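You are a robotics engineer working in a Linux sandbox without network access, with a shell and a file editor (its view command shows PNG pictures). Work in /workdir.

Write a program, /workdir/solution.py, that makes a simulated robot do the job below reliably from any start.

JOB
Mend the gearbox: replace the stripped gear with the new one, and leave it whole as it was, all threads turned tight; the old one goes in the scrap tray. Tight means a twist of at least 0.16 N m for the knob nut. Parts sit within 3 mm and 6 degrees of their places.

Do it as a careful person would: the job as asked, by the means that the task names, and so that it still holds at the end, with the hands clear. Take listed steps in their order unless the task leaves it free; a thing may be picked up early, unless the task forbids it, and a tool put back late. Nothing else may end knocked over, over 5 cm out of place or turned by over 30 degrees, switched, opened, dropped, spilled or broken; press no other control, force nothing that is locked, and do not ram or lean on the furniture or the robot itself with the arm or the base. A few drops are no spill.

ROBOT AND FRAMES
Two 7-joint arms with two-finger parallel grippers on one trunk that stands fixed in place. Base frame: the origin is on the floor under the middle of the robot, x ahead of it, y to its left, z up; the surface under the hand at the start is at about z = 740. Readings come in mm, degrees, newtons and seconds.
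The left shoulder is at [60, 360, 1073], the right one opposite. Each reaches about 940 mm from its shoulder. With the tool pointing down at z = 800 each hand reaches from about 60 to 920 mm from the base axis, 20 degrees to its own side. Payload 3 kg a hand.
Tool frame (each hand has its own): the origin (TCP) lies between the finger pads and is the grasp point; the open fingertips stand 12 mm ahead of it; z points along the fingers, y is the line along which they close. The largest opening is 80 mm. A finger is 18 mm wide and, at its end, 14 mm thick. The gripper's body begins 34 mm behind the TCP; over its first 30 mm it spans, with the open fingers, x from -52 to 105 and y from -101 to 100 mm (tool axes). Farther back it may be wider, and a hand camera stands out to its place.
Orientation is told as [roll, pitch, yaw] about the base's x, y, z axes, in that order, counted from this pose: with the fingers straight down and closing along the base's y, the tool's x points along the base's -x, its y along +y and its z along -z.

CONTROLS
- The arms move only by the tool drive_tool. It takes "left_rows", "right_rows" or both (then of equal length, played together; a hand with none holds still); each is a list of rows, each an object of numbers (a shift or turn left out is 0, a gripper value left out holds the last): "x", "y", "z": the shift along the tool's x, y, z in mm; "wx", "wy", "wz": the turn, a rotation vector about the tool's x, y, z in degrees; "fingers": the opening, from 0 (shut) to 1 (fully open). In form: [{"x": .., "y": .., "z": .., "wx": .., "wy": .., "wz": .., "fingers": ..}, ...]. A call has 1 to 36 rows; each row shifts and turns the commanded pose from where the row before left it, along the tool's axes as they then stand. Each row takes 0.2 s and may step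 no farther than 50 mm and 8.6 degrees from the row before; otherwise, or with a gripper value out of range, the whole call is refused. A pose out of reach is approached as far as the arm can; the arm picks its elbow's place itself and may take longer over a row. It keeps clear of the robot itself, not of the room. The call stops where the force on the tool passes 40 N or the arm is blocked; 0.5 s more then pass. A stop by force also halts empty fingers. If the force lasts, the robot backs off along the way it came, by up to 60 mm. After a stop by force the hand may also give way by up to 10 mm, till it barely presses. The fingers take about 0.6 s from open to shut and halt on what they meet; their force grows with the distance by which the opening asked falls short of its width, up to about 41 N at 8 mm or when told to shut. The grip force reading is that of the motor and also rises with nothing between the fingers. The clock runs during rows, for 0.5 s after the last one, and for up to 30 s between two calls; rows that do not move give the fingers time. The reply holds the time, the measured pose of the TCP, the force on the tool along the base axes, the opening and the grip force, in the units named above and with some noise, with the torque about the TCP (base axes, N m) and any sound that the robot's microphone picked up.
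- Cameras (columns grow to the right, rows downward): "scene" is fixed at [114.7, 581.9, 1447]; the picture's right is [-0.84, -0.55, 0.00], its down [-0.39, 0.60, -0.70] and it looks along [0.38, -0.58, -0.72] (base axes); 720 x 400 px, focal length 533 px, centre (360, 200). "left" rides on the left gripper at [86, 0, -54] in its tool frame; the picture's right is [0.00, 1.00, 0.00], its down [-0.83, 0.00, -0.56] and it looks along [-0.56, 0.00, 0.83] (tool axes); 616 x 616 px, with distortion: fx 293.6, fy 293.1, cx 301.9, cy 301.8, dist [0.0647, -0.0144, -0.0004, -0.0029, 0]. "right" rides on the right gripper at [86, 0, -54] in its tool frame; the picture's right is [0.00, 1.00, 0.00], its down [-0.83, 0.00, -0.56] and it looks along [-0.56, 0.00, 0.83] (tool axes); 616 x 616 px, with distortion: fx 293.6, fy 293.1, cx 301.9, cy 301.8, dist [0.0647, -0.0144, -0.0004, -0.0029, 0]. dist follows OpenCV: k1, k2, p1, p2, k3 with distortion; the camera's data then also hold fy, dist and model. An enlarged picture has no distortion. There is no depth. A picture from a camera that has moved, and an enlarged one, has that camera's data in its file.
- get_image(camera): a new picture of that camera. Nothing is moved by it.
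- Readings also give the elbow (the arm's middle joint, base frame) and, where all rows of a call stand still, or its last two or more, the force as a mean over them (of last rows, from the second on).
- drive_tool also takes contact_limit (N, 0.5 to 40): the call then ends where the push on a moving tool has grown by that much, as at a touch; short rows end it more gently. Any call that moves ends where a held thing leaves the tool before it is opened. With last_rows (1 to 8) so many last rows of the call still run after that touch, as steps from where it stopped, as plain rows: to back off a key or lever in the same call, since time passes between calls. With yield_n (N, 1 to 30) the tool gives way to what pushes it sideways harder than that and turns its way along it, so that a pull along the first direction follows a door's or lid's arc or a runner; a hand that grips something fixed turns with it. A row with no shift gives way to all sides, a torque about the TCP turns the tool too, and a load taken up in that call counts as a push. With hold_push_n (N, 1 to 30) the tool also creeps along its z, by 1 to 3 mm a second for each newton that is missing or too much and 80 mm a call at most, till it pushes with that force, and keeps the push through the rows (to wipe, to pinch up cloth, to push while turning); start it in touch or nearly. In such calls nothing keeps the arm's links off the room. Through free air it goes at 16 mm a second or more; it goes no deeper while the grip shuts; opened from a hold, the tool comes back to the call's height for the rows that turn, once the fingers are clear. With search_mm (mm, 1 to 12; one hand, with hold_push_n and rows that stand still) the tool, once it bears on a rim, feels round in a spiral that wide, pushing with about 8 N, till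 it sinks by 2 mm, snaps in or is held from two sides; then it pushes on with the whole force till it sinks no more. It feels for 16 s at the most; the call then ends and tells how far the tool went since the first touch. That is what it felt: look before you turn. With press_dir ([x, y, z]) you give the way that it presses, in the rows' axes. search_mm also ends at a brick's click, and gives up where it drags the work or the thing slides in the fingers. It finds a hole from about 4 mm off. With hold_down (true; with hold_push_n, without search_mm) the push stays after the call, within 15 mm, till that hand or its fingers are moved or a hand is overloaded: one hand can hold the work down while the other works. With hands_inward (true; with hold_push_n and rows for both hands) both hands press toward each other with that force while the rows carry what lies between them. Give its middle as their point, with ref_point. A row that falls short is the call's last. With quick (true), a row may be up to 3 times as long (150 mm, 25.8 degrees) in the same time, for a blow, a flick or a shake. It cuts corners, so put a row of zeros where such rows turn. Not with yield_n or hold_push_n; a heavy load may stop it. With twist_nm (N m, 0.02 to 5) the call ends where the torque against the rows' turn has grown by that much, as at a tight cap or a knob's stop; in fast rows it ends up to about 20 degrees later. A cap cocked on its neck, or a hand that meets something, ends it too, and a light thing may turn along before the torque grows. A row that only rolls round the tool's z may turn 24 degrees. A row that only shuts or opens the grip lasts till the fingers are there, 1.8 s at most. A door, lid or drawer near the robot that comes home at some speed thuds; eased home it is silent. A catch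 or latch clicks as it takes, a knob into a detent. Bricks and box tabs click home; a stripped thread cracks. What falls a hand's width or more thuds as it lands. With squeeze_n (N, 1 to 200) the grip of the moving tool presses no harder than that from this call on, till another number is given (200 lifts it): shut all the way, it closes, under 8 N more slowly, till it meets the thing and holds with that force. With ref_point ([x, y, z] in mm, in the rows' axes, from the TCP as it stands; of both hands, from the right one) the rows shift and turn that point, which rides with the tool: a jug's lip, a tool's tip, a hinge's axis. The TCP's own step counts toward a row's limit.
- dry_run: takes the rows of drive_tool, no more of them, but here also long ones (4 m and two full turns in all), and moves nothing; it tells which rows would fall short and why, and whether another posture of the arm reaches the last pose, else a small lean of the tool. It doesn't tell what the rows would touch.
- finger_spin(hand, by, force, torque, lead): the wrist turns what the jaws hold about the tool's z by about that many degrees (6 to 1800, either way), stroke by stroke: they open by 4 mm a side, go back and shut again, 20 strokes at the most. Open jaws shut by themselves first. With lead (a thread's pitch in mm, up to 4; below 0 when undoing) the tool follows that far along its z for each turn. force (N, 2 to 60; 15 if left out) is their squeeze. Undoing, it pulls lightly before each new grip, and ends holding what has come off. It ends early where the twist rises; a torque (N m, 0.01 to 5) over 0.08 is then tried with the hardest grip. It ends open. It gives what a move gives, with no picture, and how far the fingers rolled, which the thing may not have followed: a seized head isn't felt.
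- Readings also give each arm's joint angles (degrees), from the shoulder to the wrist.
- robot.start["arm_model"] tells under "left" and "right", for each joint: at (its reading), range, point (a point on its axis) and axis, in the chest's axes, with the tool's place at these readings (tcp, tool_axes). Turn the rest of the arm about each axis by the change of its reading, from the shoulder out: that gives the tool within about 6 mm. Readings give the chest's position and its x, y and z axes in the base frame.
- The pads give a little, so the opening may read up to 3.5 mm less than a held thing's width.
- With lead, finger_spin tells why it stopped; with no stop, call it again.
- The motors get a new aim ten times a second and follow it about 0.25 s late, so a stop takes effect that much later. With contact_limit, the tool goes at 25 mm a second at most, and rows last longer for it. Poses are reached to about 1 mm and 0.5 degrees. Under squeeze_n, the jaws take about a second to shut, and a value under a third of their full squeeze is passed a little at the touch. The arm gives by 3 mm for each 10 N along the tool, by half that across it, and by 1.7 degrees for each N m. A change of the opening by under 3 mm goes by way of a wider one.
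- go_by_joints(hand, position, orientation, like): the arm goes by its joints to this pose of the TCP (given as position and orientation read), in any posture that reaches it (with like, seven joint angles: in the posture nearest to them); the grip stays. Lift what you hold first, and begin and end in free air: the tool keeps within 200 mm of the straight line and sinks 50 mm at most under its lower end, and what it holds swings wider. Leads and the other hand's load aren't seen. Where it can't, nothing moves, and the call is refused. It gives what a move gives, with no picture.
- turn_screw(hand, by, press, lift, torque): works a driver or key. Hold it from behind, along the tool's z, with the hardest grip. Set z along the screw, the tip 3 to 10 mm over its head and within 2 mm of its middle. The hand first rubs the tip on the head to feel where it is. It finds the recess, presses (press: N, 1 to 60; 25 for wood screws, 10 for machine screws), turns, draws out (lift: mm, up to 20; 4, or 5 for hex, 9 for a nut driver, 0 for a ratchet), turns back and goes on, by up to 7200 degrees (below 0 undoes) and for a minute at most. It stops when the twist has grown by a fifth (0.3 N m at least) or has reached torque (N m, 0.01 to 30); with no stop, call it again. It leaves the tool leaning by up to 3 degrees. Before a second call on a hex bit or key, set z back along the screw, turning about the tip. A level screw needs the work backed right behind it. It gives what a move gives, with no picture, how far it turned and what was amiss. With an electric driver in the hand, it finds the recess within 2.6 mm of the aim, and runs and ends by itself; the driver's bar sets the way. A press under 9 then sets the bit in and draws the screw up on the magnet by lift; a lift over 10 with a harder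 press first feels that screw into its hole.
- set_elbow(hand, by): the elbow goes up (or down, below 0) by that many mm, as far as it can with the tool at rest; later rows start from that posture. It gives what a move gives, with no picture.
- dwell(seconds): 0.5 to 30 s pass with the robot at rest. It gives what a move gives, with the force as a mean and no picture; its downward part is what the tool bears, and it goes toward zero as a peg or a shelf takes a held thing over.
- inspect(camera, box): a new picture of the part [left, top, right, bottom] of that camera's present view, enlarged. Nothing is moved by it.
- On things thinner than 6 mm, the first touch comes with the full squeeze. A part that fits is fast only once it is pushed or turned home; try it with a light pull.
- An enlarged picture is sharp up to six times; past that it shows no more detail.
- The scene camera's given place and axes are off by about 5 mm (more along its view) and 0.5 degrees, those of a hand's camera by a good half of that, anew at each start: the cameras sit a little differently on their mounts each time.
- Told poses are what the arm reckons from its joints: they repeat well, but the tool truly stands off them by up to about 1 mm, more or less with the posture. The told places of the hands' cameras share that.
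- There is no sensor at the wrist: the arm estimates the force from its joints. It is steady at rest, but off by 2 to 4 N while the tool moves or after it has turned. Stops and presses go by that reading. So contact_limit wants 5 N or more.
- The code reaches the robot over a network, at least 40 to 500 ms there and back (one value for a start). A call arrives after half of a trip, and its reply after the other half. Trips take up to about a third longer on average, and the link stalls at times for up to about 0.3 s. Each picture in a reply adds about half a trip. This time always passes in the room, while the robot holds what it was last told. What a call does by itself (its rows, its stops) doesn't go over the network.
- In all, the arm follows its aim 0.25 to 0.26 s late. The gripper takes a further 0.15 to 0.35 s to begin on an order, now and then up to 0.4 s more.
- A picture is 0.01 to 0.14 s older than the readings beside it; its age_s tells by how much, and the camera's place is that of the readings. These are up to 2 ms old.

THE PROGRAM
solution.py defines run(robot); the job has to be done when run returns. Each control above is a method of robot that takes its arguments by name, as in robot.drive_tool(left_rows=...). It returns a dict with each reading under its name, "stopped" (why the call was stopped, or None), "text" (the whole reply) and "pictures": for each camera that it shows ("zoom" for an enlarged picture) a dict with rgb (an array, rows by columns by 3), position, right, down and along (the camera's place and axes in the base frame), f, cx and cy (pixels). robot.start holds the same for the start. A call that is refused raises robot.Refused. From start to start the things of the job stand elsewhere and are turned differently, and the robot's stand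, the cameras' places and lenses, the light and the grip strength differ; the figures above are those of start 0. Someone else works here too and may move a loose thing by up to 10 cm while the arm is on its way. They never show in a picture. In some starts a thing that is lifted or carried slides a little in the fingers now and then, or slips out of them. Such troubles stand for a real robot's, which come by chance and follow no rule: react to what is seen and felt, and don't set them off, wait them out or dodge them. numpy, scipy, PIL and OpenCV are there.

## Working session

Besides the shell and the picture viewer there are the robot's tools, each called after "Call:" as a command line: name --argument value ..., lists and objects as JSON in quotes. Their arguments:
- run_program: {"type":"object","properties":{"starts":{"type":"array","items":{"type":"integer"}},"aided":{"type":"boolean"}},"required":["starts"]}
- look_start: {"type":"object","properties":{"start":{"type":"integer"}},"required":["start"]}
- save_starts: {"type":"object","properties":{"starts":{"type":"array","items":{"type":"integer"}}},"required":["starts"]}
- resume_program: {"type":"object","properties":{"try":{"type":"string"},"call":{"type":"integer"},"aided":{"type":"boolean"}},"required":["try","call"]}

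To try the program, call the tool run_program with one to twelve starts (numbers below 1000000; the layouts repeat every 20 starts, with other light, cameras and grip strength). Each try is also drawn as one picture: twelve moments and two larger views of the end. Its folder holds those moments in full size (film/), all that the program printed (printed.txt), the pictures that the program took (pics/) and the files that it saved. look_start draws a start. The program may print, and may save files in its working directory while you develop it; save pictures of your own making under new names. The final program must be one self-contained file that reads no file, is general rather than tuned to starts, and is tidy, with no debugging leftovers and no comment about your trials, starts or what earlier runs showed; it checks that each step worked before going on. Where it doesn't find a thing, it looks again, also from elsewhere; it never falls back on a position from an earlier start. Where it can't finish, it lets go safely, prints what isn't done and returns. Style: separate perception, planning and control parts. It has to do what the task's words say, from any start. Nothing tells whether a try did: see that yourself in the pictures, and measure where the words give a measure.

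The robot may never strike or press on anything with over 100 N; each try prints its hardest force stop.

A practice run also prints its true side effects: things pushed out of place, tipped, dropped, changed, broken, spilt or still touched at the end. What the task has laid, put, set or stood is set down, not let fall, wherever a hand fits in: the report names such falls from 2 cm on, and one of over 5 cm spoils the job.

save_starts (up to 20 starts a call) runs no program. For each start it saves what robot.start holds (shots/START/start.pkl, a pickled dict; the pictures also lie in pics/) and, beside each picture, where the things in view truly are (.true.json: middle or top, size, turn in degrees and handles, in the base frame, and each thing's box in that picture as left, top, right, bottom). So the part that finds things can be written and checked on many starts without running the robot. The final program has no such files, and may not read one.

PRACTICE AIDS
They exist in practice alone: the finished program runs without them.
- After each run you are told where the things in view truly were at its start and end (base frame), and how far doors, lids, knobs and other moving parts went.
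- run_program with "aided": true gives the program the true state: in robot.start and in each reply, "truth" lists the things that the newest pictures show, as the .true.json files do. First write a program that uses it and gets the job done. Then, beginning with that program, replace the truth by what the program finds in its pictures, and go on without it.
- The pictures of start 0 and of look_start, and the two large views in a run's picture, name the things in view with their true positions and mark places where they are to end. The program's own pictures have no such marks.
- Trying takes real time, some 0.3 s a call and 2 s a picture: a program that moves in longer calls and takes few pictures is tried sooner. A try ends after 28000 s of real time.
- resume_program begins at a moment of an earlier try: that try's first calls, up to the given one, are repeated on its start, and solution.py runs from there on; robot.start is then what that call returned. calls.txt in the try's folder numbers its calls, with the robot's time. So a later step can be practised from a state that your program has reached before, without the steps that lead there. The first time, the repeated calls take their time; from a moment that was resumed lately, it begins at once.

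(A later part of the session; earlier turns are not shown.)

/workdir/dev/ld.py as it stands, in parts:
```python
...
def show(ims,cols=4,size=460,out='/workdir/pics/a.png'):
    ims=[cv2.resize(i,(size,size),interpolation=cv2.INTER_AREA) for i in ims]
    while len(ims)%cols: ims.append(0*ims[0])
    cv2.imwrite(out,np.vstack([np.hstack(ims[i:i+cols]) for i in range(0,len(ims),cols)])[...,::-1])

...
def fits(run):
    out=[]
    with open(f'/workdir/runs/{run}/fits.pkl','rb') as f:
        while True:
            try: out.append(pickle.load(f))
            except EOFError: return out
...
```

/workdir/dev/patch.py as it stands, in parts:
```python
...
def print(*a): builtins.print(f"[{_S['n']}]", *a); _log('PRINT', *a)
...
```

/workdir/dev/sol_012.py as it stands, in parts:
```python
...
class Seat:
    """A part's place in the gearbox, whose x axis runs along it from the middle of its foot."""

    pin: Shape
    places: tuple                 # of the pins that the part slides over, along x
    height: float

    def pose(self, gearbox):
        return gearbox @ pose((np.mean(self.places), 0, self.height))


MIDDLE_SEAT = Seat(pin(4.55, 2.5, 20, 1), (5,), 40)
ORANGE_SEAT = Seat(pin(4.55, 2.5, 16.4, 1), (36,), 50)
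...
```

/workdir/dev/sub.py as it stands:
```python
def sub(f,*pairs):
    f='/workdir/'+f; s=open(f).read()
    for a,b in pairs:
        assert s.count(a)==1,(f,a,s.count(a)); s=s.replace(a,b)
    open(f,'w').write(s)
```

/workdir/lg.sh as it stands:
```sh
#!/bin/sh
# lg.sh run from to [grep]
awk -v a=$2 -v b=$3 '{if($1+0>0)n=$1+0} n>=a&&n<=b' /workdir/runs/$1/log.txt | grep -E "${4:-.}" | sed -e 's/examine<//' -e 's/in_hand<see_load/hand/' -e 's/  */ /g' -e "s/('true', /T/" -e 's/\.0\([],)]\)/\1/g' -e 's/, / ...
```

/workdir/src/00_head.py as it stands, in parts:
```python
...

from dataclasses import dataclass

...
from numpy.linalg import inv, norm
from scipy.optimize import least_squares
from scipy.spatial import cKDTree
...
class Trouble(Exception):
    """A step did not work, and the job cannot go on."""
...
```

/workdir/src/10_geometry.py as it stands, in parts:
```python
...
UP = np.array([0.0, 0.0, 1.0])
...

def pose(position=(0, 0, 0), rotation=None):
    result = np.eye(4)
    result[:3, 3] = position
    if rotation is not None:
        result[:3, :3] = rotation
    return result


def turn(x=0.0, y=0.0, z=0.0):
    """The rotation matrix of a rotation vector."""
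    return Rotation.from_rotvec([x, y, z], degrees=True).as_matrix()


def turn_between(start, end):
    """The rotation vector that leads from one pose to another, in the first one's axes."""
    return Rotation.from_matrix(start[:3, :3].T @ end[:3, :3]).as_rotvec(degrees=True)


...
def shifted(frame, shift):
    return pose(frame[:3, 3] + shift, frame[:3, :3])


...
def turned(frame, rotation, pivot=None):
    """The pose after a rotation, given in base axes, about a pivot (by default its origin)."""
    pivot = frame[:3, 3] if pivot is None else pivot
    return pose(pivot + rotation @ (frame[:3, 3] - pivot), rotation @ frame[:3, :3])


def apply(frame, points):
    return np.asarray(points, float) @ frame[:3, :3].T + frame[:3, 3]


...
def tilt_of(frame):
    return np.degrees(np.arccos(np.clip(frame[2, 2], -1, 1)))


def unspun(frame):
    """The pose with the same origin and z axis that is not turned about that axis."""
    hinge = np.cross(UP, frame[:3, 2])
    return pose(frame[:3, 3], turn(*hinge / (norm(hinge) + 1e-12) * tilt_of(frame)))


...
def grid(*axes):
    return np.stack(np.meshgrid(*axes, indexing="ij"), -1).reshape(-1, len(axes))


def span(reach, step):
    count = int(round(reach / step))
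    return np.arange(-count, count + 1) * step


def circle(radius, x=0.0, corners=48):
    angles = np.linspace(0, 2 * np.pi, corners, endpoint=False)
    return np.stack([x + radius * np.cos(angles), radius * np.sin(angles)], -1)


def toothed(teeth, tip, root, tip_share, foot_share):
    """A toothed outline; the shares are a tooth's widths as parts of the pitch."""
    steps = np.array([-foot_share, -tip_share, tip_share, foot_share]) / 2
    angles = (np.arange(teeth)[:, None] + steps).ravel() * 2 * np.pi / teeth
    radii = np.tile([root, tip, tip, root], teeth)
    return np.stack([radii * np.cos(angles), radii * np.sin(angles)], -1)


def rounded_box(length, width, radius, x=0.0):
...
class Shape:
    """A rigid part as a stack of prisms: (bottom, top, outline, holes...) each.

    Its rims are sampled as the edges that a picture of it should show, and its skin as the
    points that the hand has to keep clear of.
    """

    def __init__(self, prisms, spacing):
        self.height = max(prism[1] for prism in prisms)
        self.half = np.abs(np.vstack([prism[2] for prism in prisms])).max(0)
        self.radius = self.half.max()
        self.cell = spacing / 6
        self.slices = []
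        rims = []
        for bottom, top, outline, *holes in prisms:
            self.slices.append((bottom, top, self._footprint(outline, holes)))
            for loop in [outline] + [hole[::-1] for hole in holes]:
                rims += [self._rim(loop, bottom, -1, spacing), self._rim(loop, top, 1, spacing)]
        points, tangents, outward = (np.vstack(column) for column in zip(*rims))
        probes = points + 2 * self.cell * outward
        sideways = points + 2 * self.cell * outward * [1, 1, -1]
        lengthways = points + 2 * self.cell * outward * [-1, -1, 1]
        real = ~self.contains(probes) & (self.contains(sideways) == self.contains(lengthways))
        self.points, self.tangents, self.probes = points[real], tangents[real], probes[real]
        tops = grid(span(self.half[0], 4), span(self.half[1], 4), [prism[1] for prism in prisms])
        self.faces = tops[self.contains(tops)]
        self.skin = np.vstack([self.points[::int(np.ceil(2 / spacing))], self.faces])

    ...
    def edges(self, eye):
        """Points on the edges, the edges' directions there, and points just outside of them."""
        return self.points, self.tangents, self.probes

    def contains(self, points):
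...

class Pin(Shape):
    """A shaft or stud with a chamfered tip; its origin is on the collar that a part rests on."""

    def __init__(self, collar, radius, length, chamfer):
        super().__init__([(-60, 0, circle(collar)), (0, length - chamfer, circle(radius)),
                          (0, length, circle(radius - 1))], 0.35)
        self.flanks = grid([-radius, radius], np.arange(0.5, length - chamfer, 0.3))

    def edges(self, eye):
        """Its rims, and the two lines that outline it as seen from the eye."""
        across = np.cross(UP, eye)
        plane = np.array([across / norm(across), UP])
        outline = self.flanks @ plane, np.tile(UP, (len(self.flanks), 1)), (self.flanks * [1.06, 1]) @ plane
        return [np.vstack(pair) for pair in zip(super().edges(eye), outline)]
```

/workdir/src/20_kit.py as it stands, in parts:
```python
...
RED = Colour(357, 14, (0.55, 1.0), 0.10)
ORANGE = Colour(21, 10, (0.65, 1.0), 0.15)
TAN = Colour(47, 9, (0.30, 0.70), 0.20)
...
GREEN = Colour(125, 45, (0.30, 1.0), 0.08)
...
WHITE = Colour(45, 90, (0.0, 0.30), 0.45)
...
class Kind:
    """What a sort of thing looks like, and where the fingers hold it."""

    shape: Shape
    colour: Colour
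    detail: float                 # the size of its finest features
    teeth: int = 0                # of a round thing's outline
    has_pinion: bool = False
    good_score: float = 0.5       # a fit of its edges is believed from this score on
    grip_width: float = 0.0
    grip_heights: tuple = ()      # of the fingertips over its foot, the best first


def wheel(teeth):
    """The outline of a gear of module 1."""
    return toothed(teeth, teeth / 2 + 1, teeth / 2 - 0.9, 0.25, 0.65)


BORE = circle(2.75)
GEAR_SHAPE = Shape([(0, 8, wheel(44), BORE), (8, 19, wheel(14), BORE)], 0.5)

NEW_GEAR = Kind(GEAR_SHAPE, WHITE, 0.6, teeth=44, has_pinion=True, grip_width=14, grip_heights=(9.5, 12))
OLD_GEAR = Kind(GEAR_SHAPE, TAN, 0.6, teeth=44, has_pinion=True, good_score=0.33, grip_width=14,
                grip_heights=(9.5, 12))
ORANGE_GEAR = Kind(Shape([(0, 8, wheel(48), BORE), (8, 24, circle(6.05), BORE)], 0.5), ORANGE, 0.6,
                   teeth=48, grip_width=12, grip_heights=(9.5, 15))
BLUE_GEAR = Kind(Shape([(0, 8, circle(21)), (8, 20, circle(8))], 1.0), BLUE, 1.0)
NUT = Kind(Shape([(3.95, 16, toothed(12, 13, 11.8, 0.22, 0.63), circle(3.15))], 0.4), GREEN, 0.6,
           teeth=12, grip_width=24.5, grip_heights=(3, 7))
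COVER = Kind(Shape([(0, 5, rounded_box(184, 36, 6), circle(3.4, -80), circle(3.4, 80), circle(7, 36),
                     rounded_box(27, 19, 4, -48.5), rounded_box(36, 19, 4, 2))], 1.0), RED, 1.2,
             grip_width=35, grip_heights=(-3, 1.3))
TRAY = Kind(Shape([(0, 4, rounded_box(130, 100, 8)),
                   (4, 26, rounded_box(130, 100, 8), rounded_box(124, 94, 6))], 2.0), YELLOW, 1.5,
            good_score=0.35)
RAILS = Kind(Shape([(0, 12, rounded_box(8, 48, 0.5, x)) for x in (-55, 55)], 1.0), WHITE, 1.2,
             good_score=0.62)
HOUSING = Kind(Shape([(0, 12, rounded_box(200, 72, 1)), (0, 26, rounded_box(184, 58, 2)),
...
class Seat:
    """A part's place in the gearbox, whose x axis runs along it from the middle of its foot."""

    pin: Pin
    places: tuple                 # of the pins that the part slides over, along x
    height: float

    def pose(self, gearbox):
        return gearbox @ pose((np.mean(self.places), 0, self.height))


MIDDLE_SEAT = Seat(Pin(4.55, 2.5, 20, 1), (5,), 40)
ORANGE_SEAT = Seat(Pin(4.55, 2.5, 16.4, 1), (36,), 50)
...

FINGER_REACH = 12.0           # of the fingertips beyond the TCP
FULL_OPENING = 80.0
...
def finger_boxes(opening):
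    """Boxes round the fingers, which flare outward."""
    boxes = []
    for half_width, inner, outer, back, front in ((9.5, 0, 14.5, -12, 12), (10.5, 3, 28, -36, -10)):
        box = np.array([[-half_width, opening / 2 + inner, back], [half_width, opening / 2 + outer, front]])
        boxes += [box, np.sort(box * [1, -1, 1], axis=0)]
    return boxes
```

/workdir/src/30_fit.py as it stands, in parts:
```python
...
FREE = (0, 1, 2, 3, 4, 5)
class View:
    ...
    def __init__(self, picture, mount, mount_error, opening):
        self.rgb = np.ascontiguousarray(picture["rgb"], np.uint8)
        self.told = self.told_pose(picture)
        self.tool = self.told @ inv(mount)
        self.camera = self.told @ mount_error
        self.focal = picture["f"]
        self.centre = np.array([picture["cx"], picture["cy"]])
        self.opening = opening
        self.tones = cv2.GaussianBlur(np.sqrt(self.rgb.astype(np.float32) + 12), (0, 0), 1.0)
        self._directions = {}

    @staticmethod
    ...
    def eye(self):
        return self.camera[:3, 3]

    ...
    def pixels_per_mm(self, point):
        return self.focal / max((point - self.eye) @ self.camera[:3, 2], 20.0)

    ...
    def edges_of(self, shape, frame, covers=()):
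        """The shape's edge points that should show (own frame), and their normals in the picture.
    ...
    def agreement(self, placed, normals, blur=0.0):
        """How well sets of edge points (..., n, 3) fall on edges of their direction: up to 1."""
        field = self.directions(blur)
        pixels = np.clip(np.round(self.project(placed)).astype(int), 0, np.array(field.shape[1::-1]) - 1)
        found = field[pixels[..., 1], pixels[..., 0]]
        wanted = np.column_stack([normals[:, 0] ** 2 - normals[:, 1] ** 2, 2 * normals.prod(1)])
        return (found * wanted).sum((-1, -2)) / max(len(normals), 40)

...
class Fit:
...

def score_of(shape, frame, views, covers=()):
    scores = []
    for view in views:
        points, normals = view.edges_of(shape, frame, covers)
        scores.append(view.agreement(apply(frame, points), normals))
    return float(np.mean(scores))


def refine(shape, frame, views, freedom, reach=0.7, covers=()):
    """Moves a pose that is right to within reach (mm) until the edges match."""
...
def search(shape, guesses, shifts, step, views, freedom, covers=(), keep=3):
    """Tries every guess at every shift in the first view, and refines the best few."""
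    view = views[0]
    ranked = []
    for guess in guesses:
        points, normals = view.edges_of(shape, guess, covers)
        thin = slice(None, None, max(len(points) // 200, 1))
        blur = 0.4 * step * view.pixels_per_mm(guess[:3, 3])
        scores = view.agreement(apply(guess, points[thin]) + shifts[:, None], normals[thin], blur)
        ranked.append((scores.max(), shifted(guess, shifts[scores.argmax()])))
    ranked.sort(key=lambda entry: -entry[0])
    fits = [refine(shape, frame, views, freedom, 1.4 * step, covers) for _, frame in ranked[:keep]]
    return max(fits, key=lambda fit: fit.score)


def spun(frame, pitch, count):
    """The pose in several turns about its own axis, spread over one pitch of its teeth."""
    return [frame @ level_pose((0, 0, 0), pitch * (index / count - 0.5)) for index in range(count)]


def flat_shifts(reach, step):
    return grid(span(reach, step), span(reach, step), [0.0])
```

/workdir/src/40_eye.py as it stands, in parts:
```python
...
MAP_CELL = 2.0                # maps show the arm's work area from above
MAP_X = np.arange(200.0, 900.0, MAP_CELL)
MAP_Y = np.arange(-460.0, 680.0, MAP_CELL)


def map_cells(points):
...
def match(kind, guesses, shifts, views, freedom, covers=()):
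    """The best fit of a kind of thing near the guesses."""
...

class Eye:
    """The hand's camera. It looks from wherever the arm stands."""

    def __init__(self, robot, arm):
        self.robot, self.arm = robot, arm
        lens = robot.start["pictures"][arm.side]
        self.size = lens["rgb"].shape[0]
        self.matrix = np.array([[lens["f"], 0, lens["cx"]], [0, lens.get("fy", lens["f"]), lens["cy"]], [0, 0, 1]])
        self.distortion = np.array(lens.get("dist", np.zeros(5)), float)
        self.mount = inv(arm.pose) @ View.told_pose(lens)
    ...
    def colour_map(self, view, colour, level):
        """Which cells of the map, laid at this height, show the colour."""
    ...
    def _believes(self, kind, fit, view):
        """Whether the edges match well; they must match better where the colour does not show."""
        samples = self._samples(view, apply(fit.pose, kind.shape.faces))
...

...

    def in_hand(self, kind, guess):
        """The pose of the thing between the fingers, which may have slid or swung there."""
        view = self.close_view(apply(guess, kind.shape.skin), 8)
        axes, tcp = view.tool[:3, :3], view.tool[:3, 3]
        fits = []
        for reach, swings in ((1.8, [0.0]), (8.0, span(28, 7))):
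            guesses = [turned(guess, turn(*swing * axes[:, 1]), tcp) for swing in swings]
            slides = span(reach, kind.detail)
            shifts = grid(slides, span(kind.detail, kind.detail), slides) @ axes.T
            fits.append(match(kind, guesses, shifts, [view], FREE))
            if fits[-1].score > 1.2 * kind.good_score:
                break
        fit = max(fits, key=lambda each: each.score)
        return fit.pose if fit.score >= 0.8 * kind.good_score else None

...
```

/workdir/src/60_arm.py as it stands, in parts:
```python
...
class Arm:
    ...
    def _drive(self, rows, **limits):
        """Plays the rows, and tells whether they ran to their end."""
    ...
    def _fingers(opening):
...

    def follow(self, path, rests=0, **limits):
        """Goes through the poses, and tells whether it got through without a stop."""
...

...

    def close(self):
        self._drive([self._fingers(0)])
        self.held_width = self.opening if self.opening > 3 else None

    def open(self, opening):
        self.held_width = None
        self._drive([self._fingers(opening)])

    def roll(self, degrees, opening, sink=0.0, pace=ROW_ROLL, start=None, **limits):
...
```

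```bash
cd /workdir && for s in 9 13; do W=135 ./lg.sh 012_start$s 190 325 "===|PIN|_push_home" | sed -e 's/<fit<transfer//' -e 's/ Tz.* g [0-9.]*//' -e 's/: the force.*//' -e 's/FIT hand<_push_home//'; done;  W=150 ./lg.sh 012_start17 318 372 "===|PIN|_aim_at|start_thread" | sed -e 's/ Tz.* g [0-9.]*//'
```

```text
===== 192 new gear fit
206 PIN [463.05 95.95 788.77] off [ 0.01 0.34 -0.14] [0.25,0.94]
219 _push_home [463.3,95.8,831.6] [0.1,-13.9,-90] F [0.4,-1.8,1.7] STOP row 4 
220  NEW_GEAR [463.11,95.92,808.22] y-24.8 t0.2 s0.62 T[463,95,818],95,0)
227 _push_home [463.4,96.1,831.8] [-0.3,-14.2,-89.9] F [-1.2,1.7,-1.5] STOP row 4 
228  NEW_GEAR [463.23,96.02,808.22] y-24.7 t0.4 s0.61 T[463,95,819],95,0)
237 _push_home [463.7,96.1,832.1] [0.5,-14.3,-90.1] F [-0.3,0.4,0.4] STOP row 5 
238  NEW_GEAR [463.89,95.89,808.42] y-24.6 t0.4 s0.61 T[464,95,819],96,0)
245 _push_home [463.6,96.2,812.8] [0.5,-14.3,-90.1] F [-0.1,-0.2,1.6] 
246  NEW_GEAR [463.6,96.32,789.24] y-24.6 t0.3 s0.51 T[463,95,800],96,0)
246  NEW_GEAR [463.6,96.32,789.24] y-24.6 t0.3 s0.51 cpu2.5 T[463,95,800],96,0)
===== 249 orange gear fit
262 PIN [463.24 64.95 799.04] off [0.14 0.33 0.14] [0.57,0.94]
278 _push_home [463.7,65.2,836.2] [0.1,-0.1,-90.1] F [-1.1,0.2,1] STOP row 4 
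279  ORANGE_GEAR [463.35,65.05,814.38] y-87.8 t0.1 s0.63 T[464,65,827],-90,0)
288 _push_home [463.7,65.2,836.4] [0.1,-0.1,-90.1] F [0.5,-1.2,-0.3] STOP row 4 
289  ORANGE_GEAR [463.52,65.14,814.49] y-87.8 t0.1 s0.64 T[464,65,827],-90,0)
300 _push_home [464,65.1,836.7] [0.1,-0.1,-90.1] F [-1.6,0,1.3] STOP row 5 
301  ORANGE_GEAR [464,64.91,815.1] y-87.8 t0.1 s0.64 T[464,64,828],-90,0)
308 _push_home [463.8,65.6,836.3] [0.1,-0.1,-90.1] F [-0.4,-1.6,-0.6] STOP row 5 
309  ORANGE_GEAR [463.72,65.15,814.31] y-87.8 t0.1 s0.62 T[464,65,827],-90,0)
316 _push_home [462.8,65.3,821.1] [0.3,-0.3,-90.1] F [2.2,-0.9,1.2] 
317  ORANGE_GEAR [462.62,65.35,799.11] y-87.9 t0.2 s0.51 T[463,65,812],-90,0)
317  ORANGE_GEAR [462.62,65.35,799.11] y-87.9 t0.2 s0.51 cpu2.4 T[463,65,812],-90,0)
===== 320 cover fit
===== 197 new gear fit
215 PIN [514.5 95.87 789.25] off [0.83 0.45 0.12] [0.82,0.9]
226 _push_home [514.1,95.2,811.1] [-0.9,0.1,-90.2] F [-0.2,0.6,0.8] 
227  NEW_GEAR [514.36,95.37,789.18] y2.6 t0.4 s0.62 T[514,95,800],123,0)
===== 230 orange gear fit
245 PIN [514.69 64.32 798.91] off [ 1.1 -0.09 -0.22] [0.9,0.25]
254 _push_home [514.2,63,836.6] [-0.2,-0.2,-90.2] F [-1.1,0.5,1] STOP row 5 
255  ORANGE_GEAR [514.9,63.83,814.96] y-89.4 t0.2 s0.68 T[514,64,828],-92,0)
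266 _push_home [514.3,63.2,836.2] [-0.2,-0.2,-90.2] F [-0.5,0.2,0.5] STOP row 4 
267  ORANGE_GEAR [514.69,64.24,814.86] y-89.4 t0.2 s0.68 T[514,64,828],-92,0)
276 _push_home [514.7,63.5,836.5] [-0.2,-0.2,-90.2] F [-0.3,-0.1,-1] STOP row 5 
277  ORANGE_GEAR [515.32,64.33,815.18] y-89.4 t0.1 s0.68 T[515,64,828],-92,0)
290 _push_home [514.1,63.8,836] [-0.2,-0.2,-90.2] F [0.6,-0.2,0.6] STOP row 5 
291  ORANGE_GEAR [514.81,64.61,814.46] y-89.4 t0.1 s0.69 T[514,65,828],-92,0)
298 _push_home [514,63.8,820.4] [-0.1,-0.2,-90.2] F [-0.9,1.5,2.8] 
299  ORANGE_GEAR [514.52,64.48,799.2] y-89.5 t0.0 s0.60 T[514,64,812],-92,0)
299  ORANGE_GEAR [514.52,64.48,799.2] y-89.5 t0.0 s0.60 cpu2.4 T[514,64,812],-92,0)
===== 302 cover fit
316 PIN [514.46 180.3 809.92] off [ 0.56 -0.11 -0.21] [0.83,0.25]
320 PIN [514.65 20.39 810.03] off [ 1.18 -0.02 -0.1 ] [0.82,0.22]
327 PIN [464.04 178.99 814.89] off [ 0.58 -0.66 0.02] [0.69,0.71]
332 _align<_start_thread<screw_on [463.1,178.1,842.5] [0,-0.1,5.5] F [0.3,0,0.8] 
334 _align<_start_thread<screw_on [462.9,179,838.9] [-0.4,-0.4,5.5] F [-0.6,-0.2,-1.6] 
336 _start_thread<screw_on<transfer [464,179.9,835.3] [-0.4,-0.4,-122.7] F [-6.7,-4.9,2] 
337 open<_start_thread<screw_on [464.1,179.9,835.4] [-0.4,-0.4,-122.7] F [-5.7,-2.7,0.9] 
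338 FIT see<_aim_at NUT [464.25,179.29,820.59] y11.7 t0.0 s0.95 T[464,180,830],-118,0)
339 go<_start_thread<screw_on [464.2,180,835.1] [0,-0.2,4.9] F [-0.9,0.6,-2.1] 
340 FIT see<_aim_at NUT [464.3,179.43,820.13] y11.7 t0.0 s0.89 T[464,180,830],-118,0)
343 FIT see<_aim_at NUT [464.29,179.78,819.63] y3.1 t0.0 s0.88 T[464,180,829],54,0)
346 FIT see<_aim_at NUT [464.5,179.84,818.98] y-7.2 t0.0 s0.91 T[464,180,829],-137,0)
349 FIT see<_aim_at NUT [464.35,179.57,818.44] y-18.2 t0.0 s0.89 T[464,180,828],32,0)
352 FIT see<_aim_at NUT [464.07,180.11,818.04] y-30.4 t0.0 s0.89 T[464,180,827],-160,0)
355 FIT see<_aim_at NUT [464.09,180.09,817.69] y-34.0 t0.0 s0.89 T[464,180,827],16,0)
358 FIT see<_aim_at NUT [464.36,179.96,817.15] y-43.3 t0.0 s0.91 T[464,180,826],-173,0)
361 FIT see<_aim_at NUT [464.16,179.75,816.54] y-53.5 t0.0 s0.90 T[464,180,826],-3,0)
364 FIT see<_aim_at NUT [464.42,179.5,816.1] y-64.7 t0.0 s0.91 T[464,179,825],166,0)
367 FIT see<_aim_at NUT [464.3,179.48,815.45] y-78.3 t0.0 s0.89 T[464,179,825],-28,0)
370 FIT see<_aim_at NUT [464.29,179.53,814.86] y-86.7 t0.0 s0.89 T[464,179,824],144,0)
371 FIT see<_aim_at NUT [464.24,179.65,814.84] y-86.7 t0.0 s0.89 T[464,179,824],144,0)
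```

```bash
cd /workdir && cat > dev/t9.py <<'E'
exec(open('/workdir/dev/ld.py').read())
import sys,os
for r in sorted(glob.glob('runs/'+sys.argv[1]+'_*')):
    run=os.path.basename(r); F=fits(run); pin=None; line=''; prev=None; lastn=None
    for f in F:
        if f['name'] in('PIN20','PIN16.4'): pin=f['pose'][:3,3]; line+=' | '
        elif f['name'].startswith('PIN'): pin=None
        elif pin is not None and 'who' in f and f['name'].endswith('GEAR') and f['n']!=lastn:
            d=lambda g:'(%+.1f %+.1f)'%tuple(g['pose'][:2,3]-pin[:2]); lastn=f['n']
            if '_push_home' in f['who'] and '_align' in prev['who']: line+=d(prev)+('X' if f['pose'][2,3]-pin[2]>12 else 'ok')+' '
            if 'see<fit' in f['who']: line+='=>'+d(f)
            prev=f
    print(run[9:],line)
E
python dev/t9.py 012
```

```text
1  | (+0.7 -0.2)ok =>(-0.1 -0.1) | (-0.1 +0.4)ok =>(-0.0 +0.2)
10  | (+0.1 +0.1)X (+0.3 -0.2)X (+1.0 -0.1)X (+0.3 +1.5)ok =>(-0.1 +0.0) | (+0.2 +0.2)ok =>(+0.3 -0.2)
11  | (-0.3 +0.0)ok =>(+0.2 -0.2) | (-0.4 -0.6)X (-0.3 +0.6)ok =>(-0.3 -0.1)
12  | (-0.1 -0.1)ok =>(-0.1 -0.1) | (+0.3 +0.2)ok =>(+0.2 +0.7)
13  | (-0.2 -0.0)ok =>(-0.2 +0.0) | (+0.2 -0.1)X (+0.0 -0.2)X (+0.5 +0.1)X (+0.2 +0.6)X (-0.5 +0.7)ok =>(-0.0 +0.3)
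14  | (+0.3 +0.1)ok =>(-0.2 +0.1) | (+0.9 +0.1)ok =>(+0.3 -0.2)
17  | (+0.2 +0.3)ok =>(+0.1 +0.0) | (-0.3 +0.1)ok =>(+0.1 +0.2)
2  | (-0.1 +0.1)ok =>(-0.2 +0.2) | (+0.3 +0.1)X (+0.2 +0.2)ok =>(+0.1 +0.2)
3  | (+0.3 +0.0)X (-0.2 -0.0)ok =>(-0.6 +0.4) | (+0.1 -0.1)ok =>(+0.2 -0.2)
6  | (-0.1 +0.3)ok =>(-0.1 -0.1) | (+0.3 -0.4)X (-0.1 -0.3)ok =>(+0.0 -0.1)
8  | (+0.1 -0.1)ok =>(+0.2 +0.1) | (-0.4 -0.2)ok =>(+0.1 -0.0)
9  | (+0.2 -0.3)X (+0.0 +0.0)X (+1.0 +0.2)X (+0.3 +0.8)ok =>(-0.2 +0.1) | (-0.3 +0.8)X (+0.3 +0.0)X (+1.0 -0.0)X (+0.7 +0.7)X (-0.5 +0.7)ok =>(-0.6 -0.1)
```

```bash
cd /workdir && cp -r src /tmp/src_012 && cat > /tmp/e3.py <<'E'
exec(open('dev/sub.py').read())
s=open('src/10_geometry.py').read()
s=s[:s.index('class Pin(Shape)')]
open('src/10_geometry.py','w').write(s)
sub('src/10_geometry.py',
("""    Its rims are sampled as the edges that a picture of it should show, and its skin as the
    points that the hand has to keep clear of.
    \"\"\"

    def __init__(self, prisms, spacing):
""","""    Its rims, and the flanks of its smooth barrels (bottom, top, radius), are sampled as the
    edges that a picture of it should show, and its skin as the points to keep clear of.
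    \"\"\"

    def __init__(self, prisms, spacing, barrels=()):
"""),
("""        tops = grid(span(self.half[0], 4)""","""        self.flanks = np.vstack([np.empty((0, 2))] + [grid([-radius, radius], np.arange(bottom + 0.5, top, spacing))
                                                      for bottom, top, radius in barrels])
        tops = grid(span(self.half[0], 4)"""),
("""        return self.points, self.tangents, self.probes
""","""        plane = np.array([unit(np.cross(UP, eye)), UP])
        beside = self.flanks + np.sign(self.flanks) * [3 * self.cell, 0]
        return (np.vstack([self.points, self.flanks @ plane]),
                np.vstack([self.tangents, np.tile(UP, (len(self.flanks), 1))]),
                np.vstack([self.probes, beside @ plane]))
"""),
("""def pose(position""","""def unit(vector):
    return vector / (norm(vector) + 1e-12)


def pose(position"""),
("""    hinge = np.cross(UP, frame[:3, 2])
    return pose(frame[:3, 3], turn(*hinge / (norm(hinge) + 1e-12) * tilt_of(frame)))
""","""    return pose(frame[:3, 3], swing(UP, frame[:3, 2]))
"""),
("""def turn_between(""","""def swing(start, end):
    \"\"\"The least rotation that turns one direction into another.\"\"\"
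    hinge = np.cross(start, end)
    return turn(*unit(hinge) * np.degrees(np.arctan2(norm(hinge), start @ end)))


def turn_between("""))

sub('src/20_kit.py',
("""    grip_heights: tuple = ()      # of the fingertips over its foot, the best first
""","""    grip_heights: tuple = ()      # of the fingertips over its foot, the best first
    blank: Shape = None           # its shape without the fine features
"""),
("""BORE = circle(2.75)
""","""def blank(*barrels):
    \"\"\"A round part before its teeth are cut.\"\"\"
    return Shape([(bottom, top, circle(radius), BORE) for bottom, top, radius in barrels], 2.0, barrels)


def pin(collar, radius, length, chamfer):
    \"\"\"A shaft or stud with a chamfered tip; its origin is on the collar that a part rests on.\"\"\"
    return Shape([(-60, 0, circle(collar)), (0, length - chamfer, circle(radius)), (0, length, circle(radius - 1))],
                 0.35, [(0, length - chamfer, radius)])


BORE = circle(2.75)
"""))
s=open('src/20_kit.py').read()
a=s.index('GEAR_SHAPE =');b=s.index('TRAY = Kind')
s=s[:a]+'''GEAR_SHAPE = Shape([(0, 8, wheel(44), BORE), (8, 19, wheel(14), BORE)], 0.5)
GEAR_BLANK = blank((0, 8, 22.3), (8, 19, 7.3))
COVER_PLATE = [(0, 5, rounded_box(184, 36, 6), circle(3.4, -80), circle(3.4, 80), circle(7, 36),
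                rounded_box(27, 19, 4, -48.5), rounded_box(36, 19, 4, 2))]

NEW_GEAR = Kind(GEAR_SHAPE, WHITE, 0.6, teeth=44, has_pinion=True,
                grip_width=14, grip_heights=(9.6, 12), blank=GEAR_BLANK)
OLD_GEAR = Kind(GEAR_SHAPE, TAN, 0.6, teeth=44, has_pinion=True, good_score=0.33,
                grip_width=14, grip_heights=(9.6, 12), blank=GEAR_BLANK)
ORANGE_GEAR = Kind(Shape([(0, 8, wheel(48), BORE), (8, 24, circle(6.05), BORE)], 0.5, [(8, 24, 6.05)]),
                   ORANGE, 0.6, teeth=48,
                   grip_width=12, grip_heights=(10, 15), blank=blank((0, 8, 24.3), (8, 24, 6.05)))
NUT = Kind(Shape([(3.95, 16, toothed(12, 13, 11.8, 0.22, 0.63), circle(3.15)), (0, 3.95, circle(6), circle(3.15))], 0.4),
           GREEN, 0.6, teeth=12,
           grip_width=24.5, grip_heights=(2.3, 7), blank=blank((3.95, 16, 12.6), (0, 3.95, 6)))
COVER = Kind(Shape(COVER_PLATE, 1.0), RED, 1.2,
             grip_width=35, grip_heights=(-4, 1.2), blank=Shape(COVER_PLATE, 4.0))
'''+s[b:]
s=s.replace('Seat(Pin(','Seat(pin(').replace('    pin: Pin','    pin: Shape')
s=s.replace("FINGER_REACH = 12.0           # of the fingertips beyond the TCP","FINGER_REACH = 13.5           # the fingertips touch what lies this far beyond the TCP")
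s=s.replace("(9.5, 0, 14.5, -12, 12)","(9.5, 0, 14.5, -12, FINGER_REACH)")
open('src/20_kit.py','w').write(s)
sub('src/10_geometry.py',
("""    \"\"\"A rigid part as a stack of prisms: (bottom, top, outline, holes...) each.
""","""    \"\"\"A rigid part as a stack of prisms, (bottom, top, outline, holes...) each, the widest first.
"""),
("""        self.half = np.abs(""","""        self.middle = UP * np.mean(prisms[0][:2])
        self.half = np.abs("""))

sub('src/00_head.py',("from dataclasses","from copy import copy\nfrom dataclasses"),("from scipy.optimize","from scipy import ndimage\nfrom scipy.optimize"))
sub('src/30_fit.py',
("""        self.rgb = np.ascontiguousarray(picture["rgb"], np.uint8)
""",""),
("""        self.tones = cv2.GaussianBlur(np.sqrt(self.rgb.astype(np.float32) + 12), (0, 0), 1.0)
        self._directions = {}
""","""        self._show(np.ascontiguousarray(picture["rgb"], np.uint8))

    def _show(self, rgb):
        self.rgb = rgb
        self.tones = cv2.GaussianBlur(np.sqrt(rgb.astype(np.float32) + 12), (0, 0), 1.0)
        self._directions = {}

    def coarse(self, point):
        \"\"\"The same view with one pixel for each mm at the point, in which no teeth show.\"\"\"
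        scale = 1 / self.pixels_per_mm(point)
        view = copy(self)
        view.focal, view.centre = self.focal * scale, (self.centre + 0.5) * scale - 0.5
        view._show(cv2.resize(self.rgb, None, fx=scale, fy=scale, interpolation=cv2.INTER_AREA))
        return view
"""),
("""def spun(frame""","""def triangulate(shape, guess, shifts, views):
    \"\"\"Shifts a pose to where each view likes it best, and takes the place where those sights cross.\"\"\"
    system, pull, edges = np.zeros((3, 3)), np.zeros(3), []
    for view in views:
        points, normals = view.edges_of(shape, guess)
        placed = apply(guess, points)
        sight = unit(guess[:3, 3] - view.eye)
        across = np.eye(3) - np.outer(sight, sight)
        system += across
        pull += across @ shifts[view.agreement(placed + shifts[:, None], normals, 1.0).argmax()]
        edges.append((view, placed, normals))
    shift = np.linalg.solve(system, pull)
    return Fit(shifted(guess, shift), np.mean([view.agreement(placed + shift, normals, 1.0)
                                               for view, placed, normals in edges]))


def spun(frame"""))

sub('src/40_eye.py',
("""class Eye:
""","""def attitudes(kind, long_axis):
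    \"\"\"The ways in which a fallen part may be turned; of a long one, its long axis is roughly known.\"\"\"
    if kind.teeth:
        tilts = np.degrees(np.arccos(np.linspace(1, -1, 500)))
        return [turn(z=GOLDEN_ANGLE * index) @ turn(y=tilt) for index, tilt in enumerate(tilts)]
    along = turn(z=np.degrees(np.arctan2(long_axis[1], long_axis[0]))) @ turn(y=-np.degrees(np.arcsin(long_axis[2])))
    return [along @ turn(z=yaw) @ turn(y=pitch) @ turn(x=roll) @ turn(z=end)
            for yaw, pitch, roll, end in grid(span(4, 2), span(15, 5), span(75, 25), [0, 180])]


def match_anyhow(kind, middle, long_axis, views):
    \"\"\"The best fit of a part that lies in any attitude near a point, and the view that gave it.\"\"\"
    coarse = [view.coarse(middle) for view in views]
    rough = [triangulate(kind.blank, pose(middle - rotation @ kind.shape.middle, rotation), flat_shifts(10.5, 1.5), coarse)
             for rotation in attitudes(kind, long_axis)]
    rough = [refine(kind.blank, fit.pose, coarse, FREE, 4.0) for fit in best_first(rough)[:24]]
    guesses = [best_first(rough)[0].pose]
    for fit in best_first(rough):
        if len(guesses) < 3 and all(fit.pose[:3, 2] @ guess[:3, 2] < 0.99 for guess in guesses):
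            guesses.append(fit.pose)
    reverse = turned(np.eye(4), turn(x=180) if kind.teeth else turn(z=180), kind.shape.middle)
    fits = [(match(kind, [guess], flat_shifts(2 * kind.detail, kind.detail), [view], FREE), view)
            for guess in (*guesses, guesses[0] @ reverse) for view in views]
    return max(fits, key=lambda entry: entry[0].score)


class Eye:
"""),
("""MAP_Y = np.arange(-460.0, 680.0, MAP_CELL)
""","""MAP_Y = np.arange(-460.0, 680.0, MAP_CELL)
GOLDEN_ANGLE = 137.5          # steps by it spread directions evenly
"""),
("""    def in_hand(self""","""    def patches(self, kind, views, level):
        \"\"\"Where all views show something of a kind's colour and size: (middle, long axis) each.\"\"\"
        heights = level + np.arange(-45.0, 130.0, 5.0)
        volume = np.stack([np.all([self.colour_map(view, kind.colour, height) for view in views], 0)
                           for height in heights], -1)
        labels, _ = ndimage.label(ndimage.uniform_filter(volume.astype(np.float32), (5, 5, 3)) > 0.12)
        found = []
        for label, box in enumerate(ndimage.find_objects(labels), 1):
            points = grid(MAP_X[box[0]], MAP_Y[box[1]], heights[box[2]])[(labels[box] == label).ravel()]
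            if 0.8 < np.ptp(points[:, :2], axis=0).max() / kind.shape.radius < 4.2:
                found.append(points)
        return [(points.mean(0), np.linalg.eigh(np.cov(points.T))[1][:, -1])
                for points in sorted(found, key=len, reverse=True)]

    def make_out(self, kind, middle, long_axis, views):
        \"\"\"The pose of a part that views from several sides show, however it lies, or None.\"\"\"
        fit, view = match_anyhow(kind, middle, long_axis, views)
        return fit.pose if self._believes(kind, fit, view) else None

    def in_hand(self"""),
("""        for reach, swings in ((1.8, [0.0]), (8.0, span(28, 7))):
            guesses = [turned(guess, turn(*swing * axes[:, 1]), tcp) for swing in swings]
""","""        for reach, angles in ((1.8, [0.0]), (8.0, span(28, 7))):
            guesses = [turned(guess, turn(*angle * axes[:, 1]), tcp) for angle in angles]
"""),
("        fit = max(fits, key=lambda each: each.score)\n","        fit = best_first(fits)[0]\n"))
sub('src/30_fit.py',
("""def score_of(""","""def best_first(fits):
    return sorted(fits, key=lambda fit: -fit.score)


def score_of("""),
("""        ranked.append((scores.max(), shifted(guess, shifts[scores.argmax()])))
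    ranked.sort(key=lambda entry: -entry[0])
    fits = [refine(shape, frame, views, freedom, 1.4 * step, covers) for _, frame in ranked[:keep]]
    return max(fits, key=lambda fit: fit.score)
""","""        rough.append(Fit(shifted(guess, shifts[scores.argmax()]), scores.max()))
    return best_first(refine(shape, fit.pose, views, freedom, 1.4 * step, covers) for fit in best_first(rough)[:keep])[0]
"""),("    ranked = []\n","    rough = []\n"))

sub('src/60_arm.py',
("""    def close(self):
        self._drive([self._fingers(0)])
        self.held_width = self.opening if self.opening > 3 else None

    def open(self, opening):
        self.held_width = None
        self._drive([self._fingers(opening)])
""","""    def _set_fingers(self, opening):
        \"\"\"Fingers that scrape on something are halted; they get a little more room and try again.\"\"\"
        for _ in range(3):
            if self._drive([self._fingers(opening)]):
                return
            self.follow([shifted(self.pose, 0.8 * UP)])
        raise Trouble("the fingers are blocked")

    def close(self):
        self._set_fingers(0)
        self.held_width = self.opening if self.opening > 3 else None

    def open(self, opening):
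        self.held_width = None
        self._set_fingers(opening)
"""))
E
python /tmp/e3.py && ./build.sh && ls runs | head -30; grep -l -i boss -r dev/*.py | head
```

```text
ok 0.5
1643 solution.py
002_start0
003_start0
004_start0
005_start0
005_start13
005_start4
006_start13
008_start0
008_start13
008_start14
009_start0
009_start12
010_start0
011_start1
011_start12
011_start13
011_start14
011_start5
011_start7
012_start1
012_start10
012_start11
012_start12
012_start13
012_start14
012_start17
012_start2
012_start3
012_start6
012_start8
```

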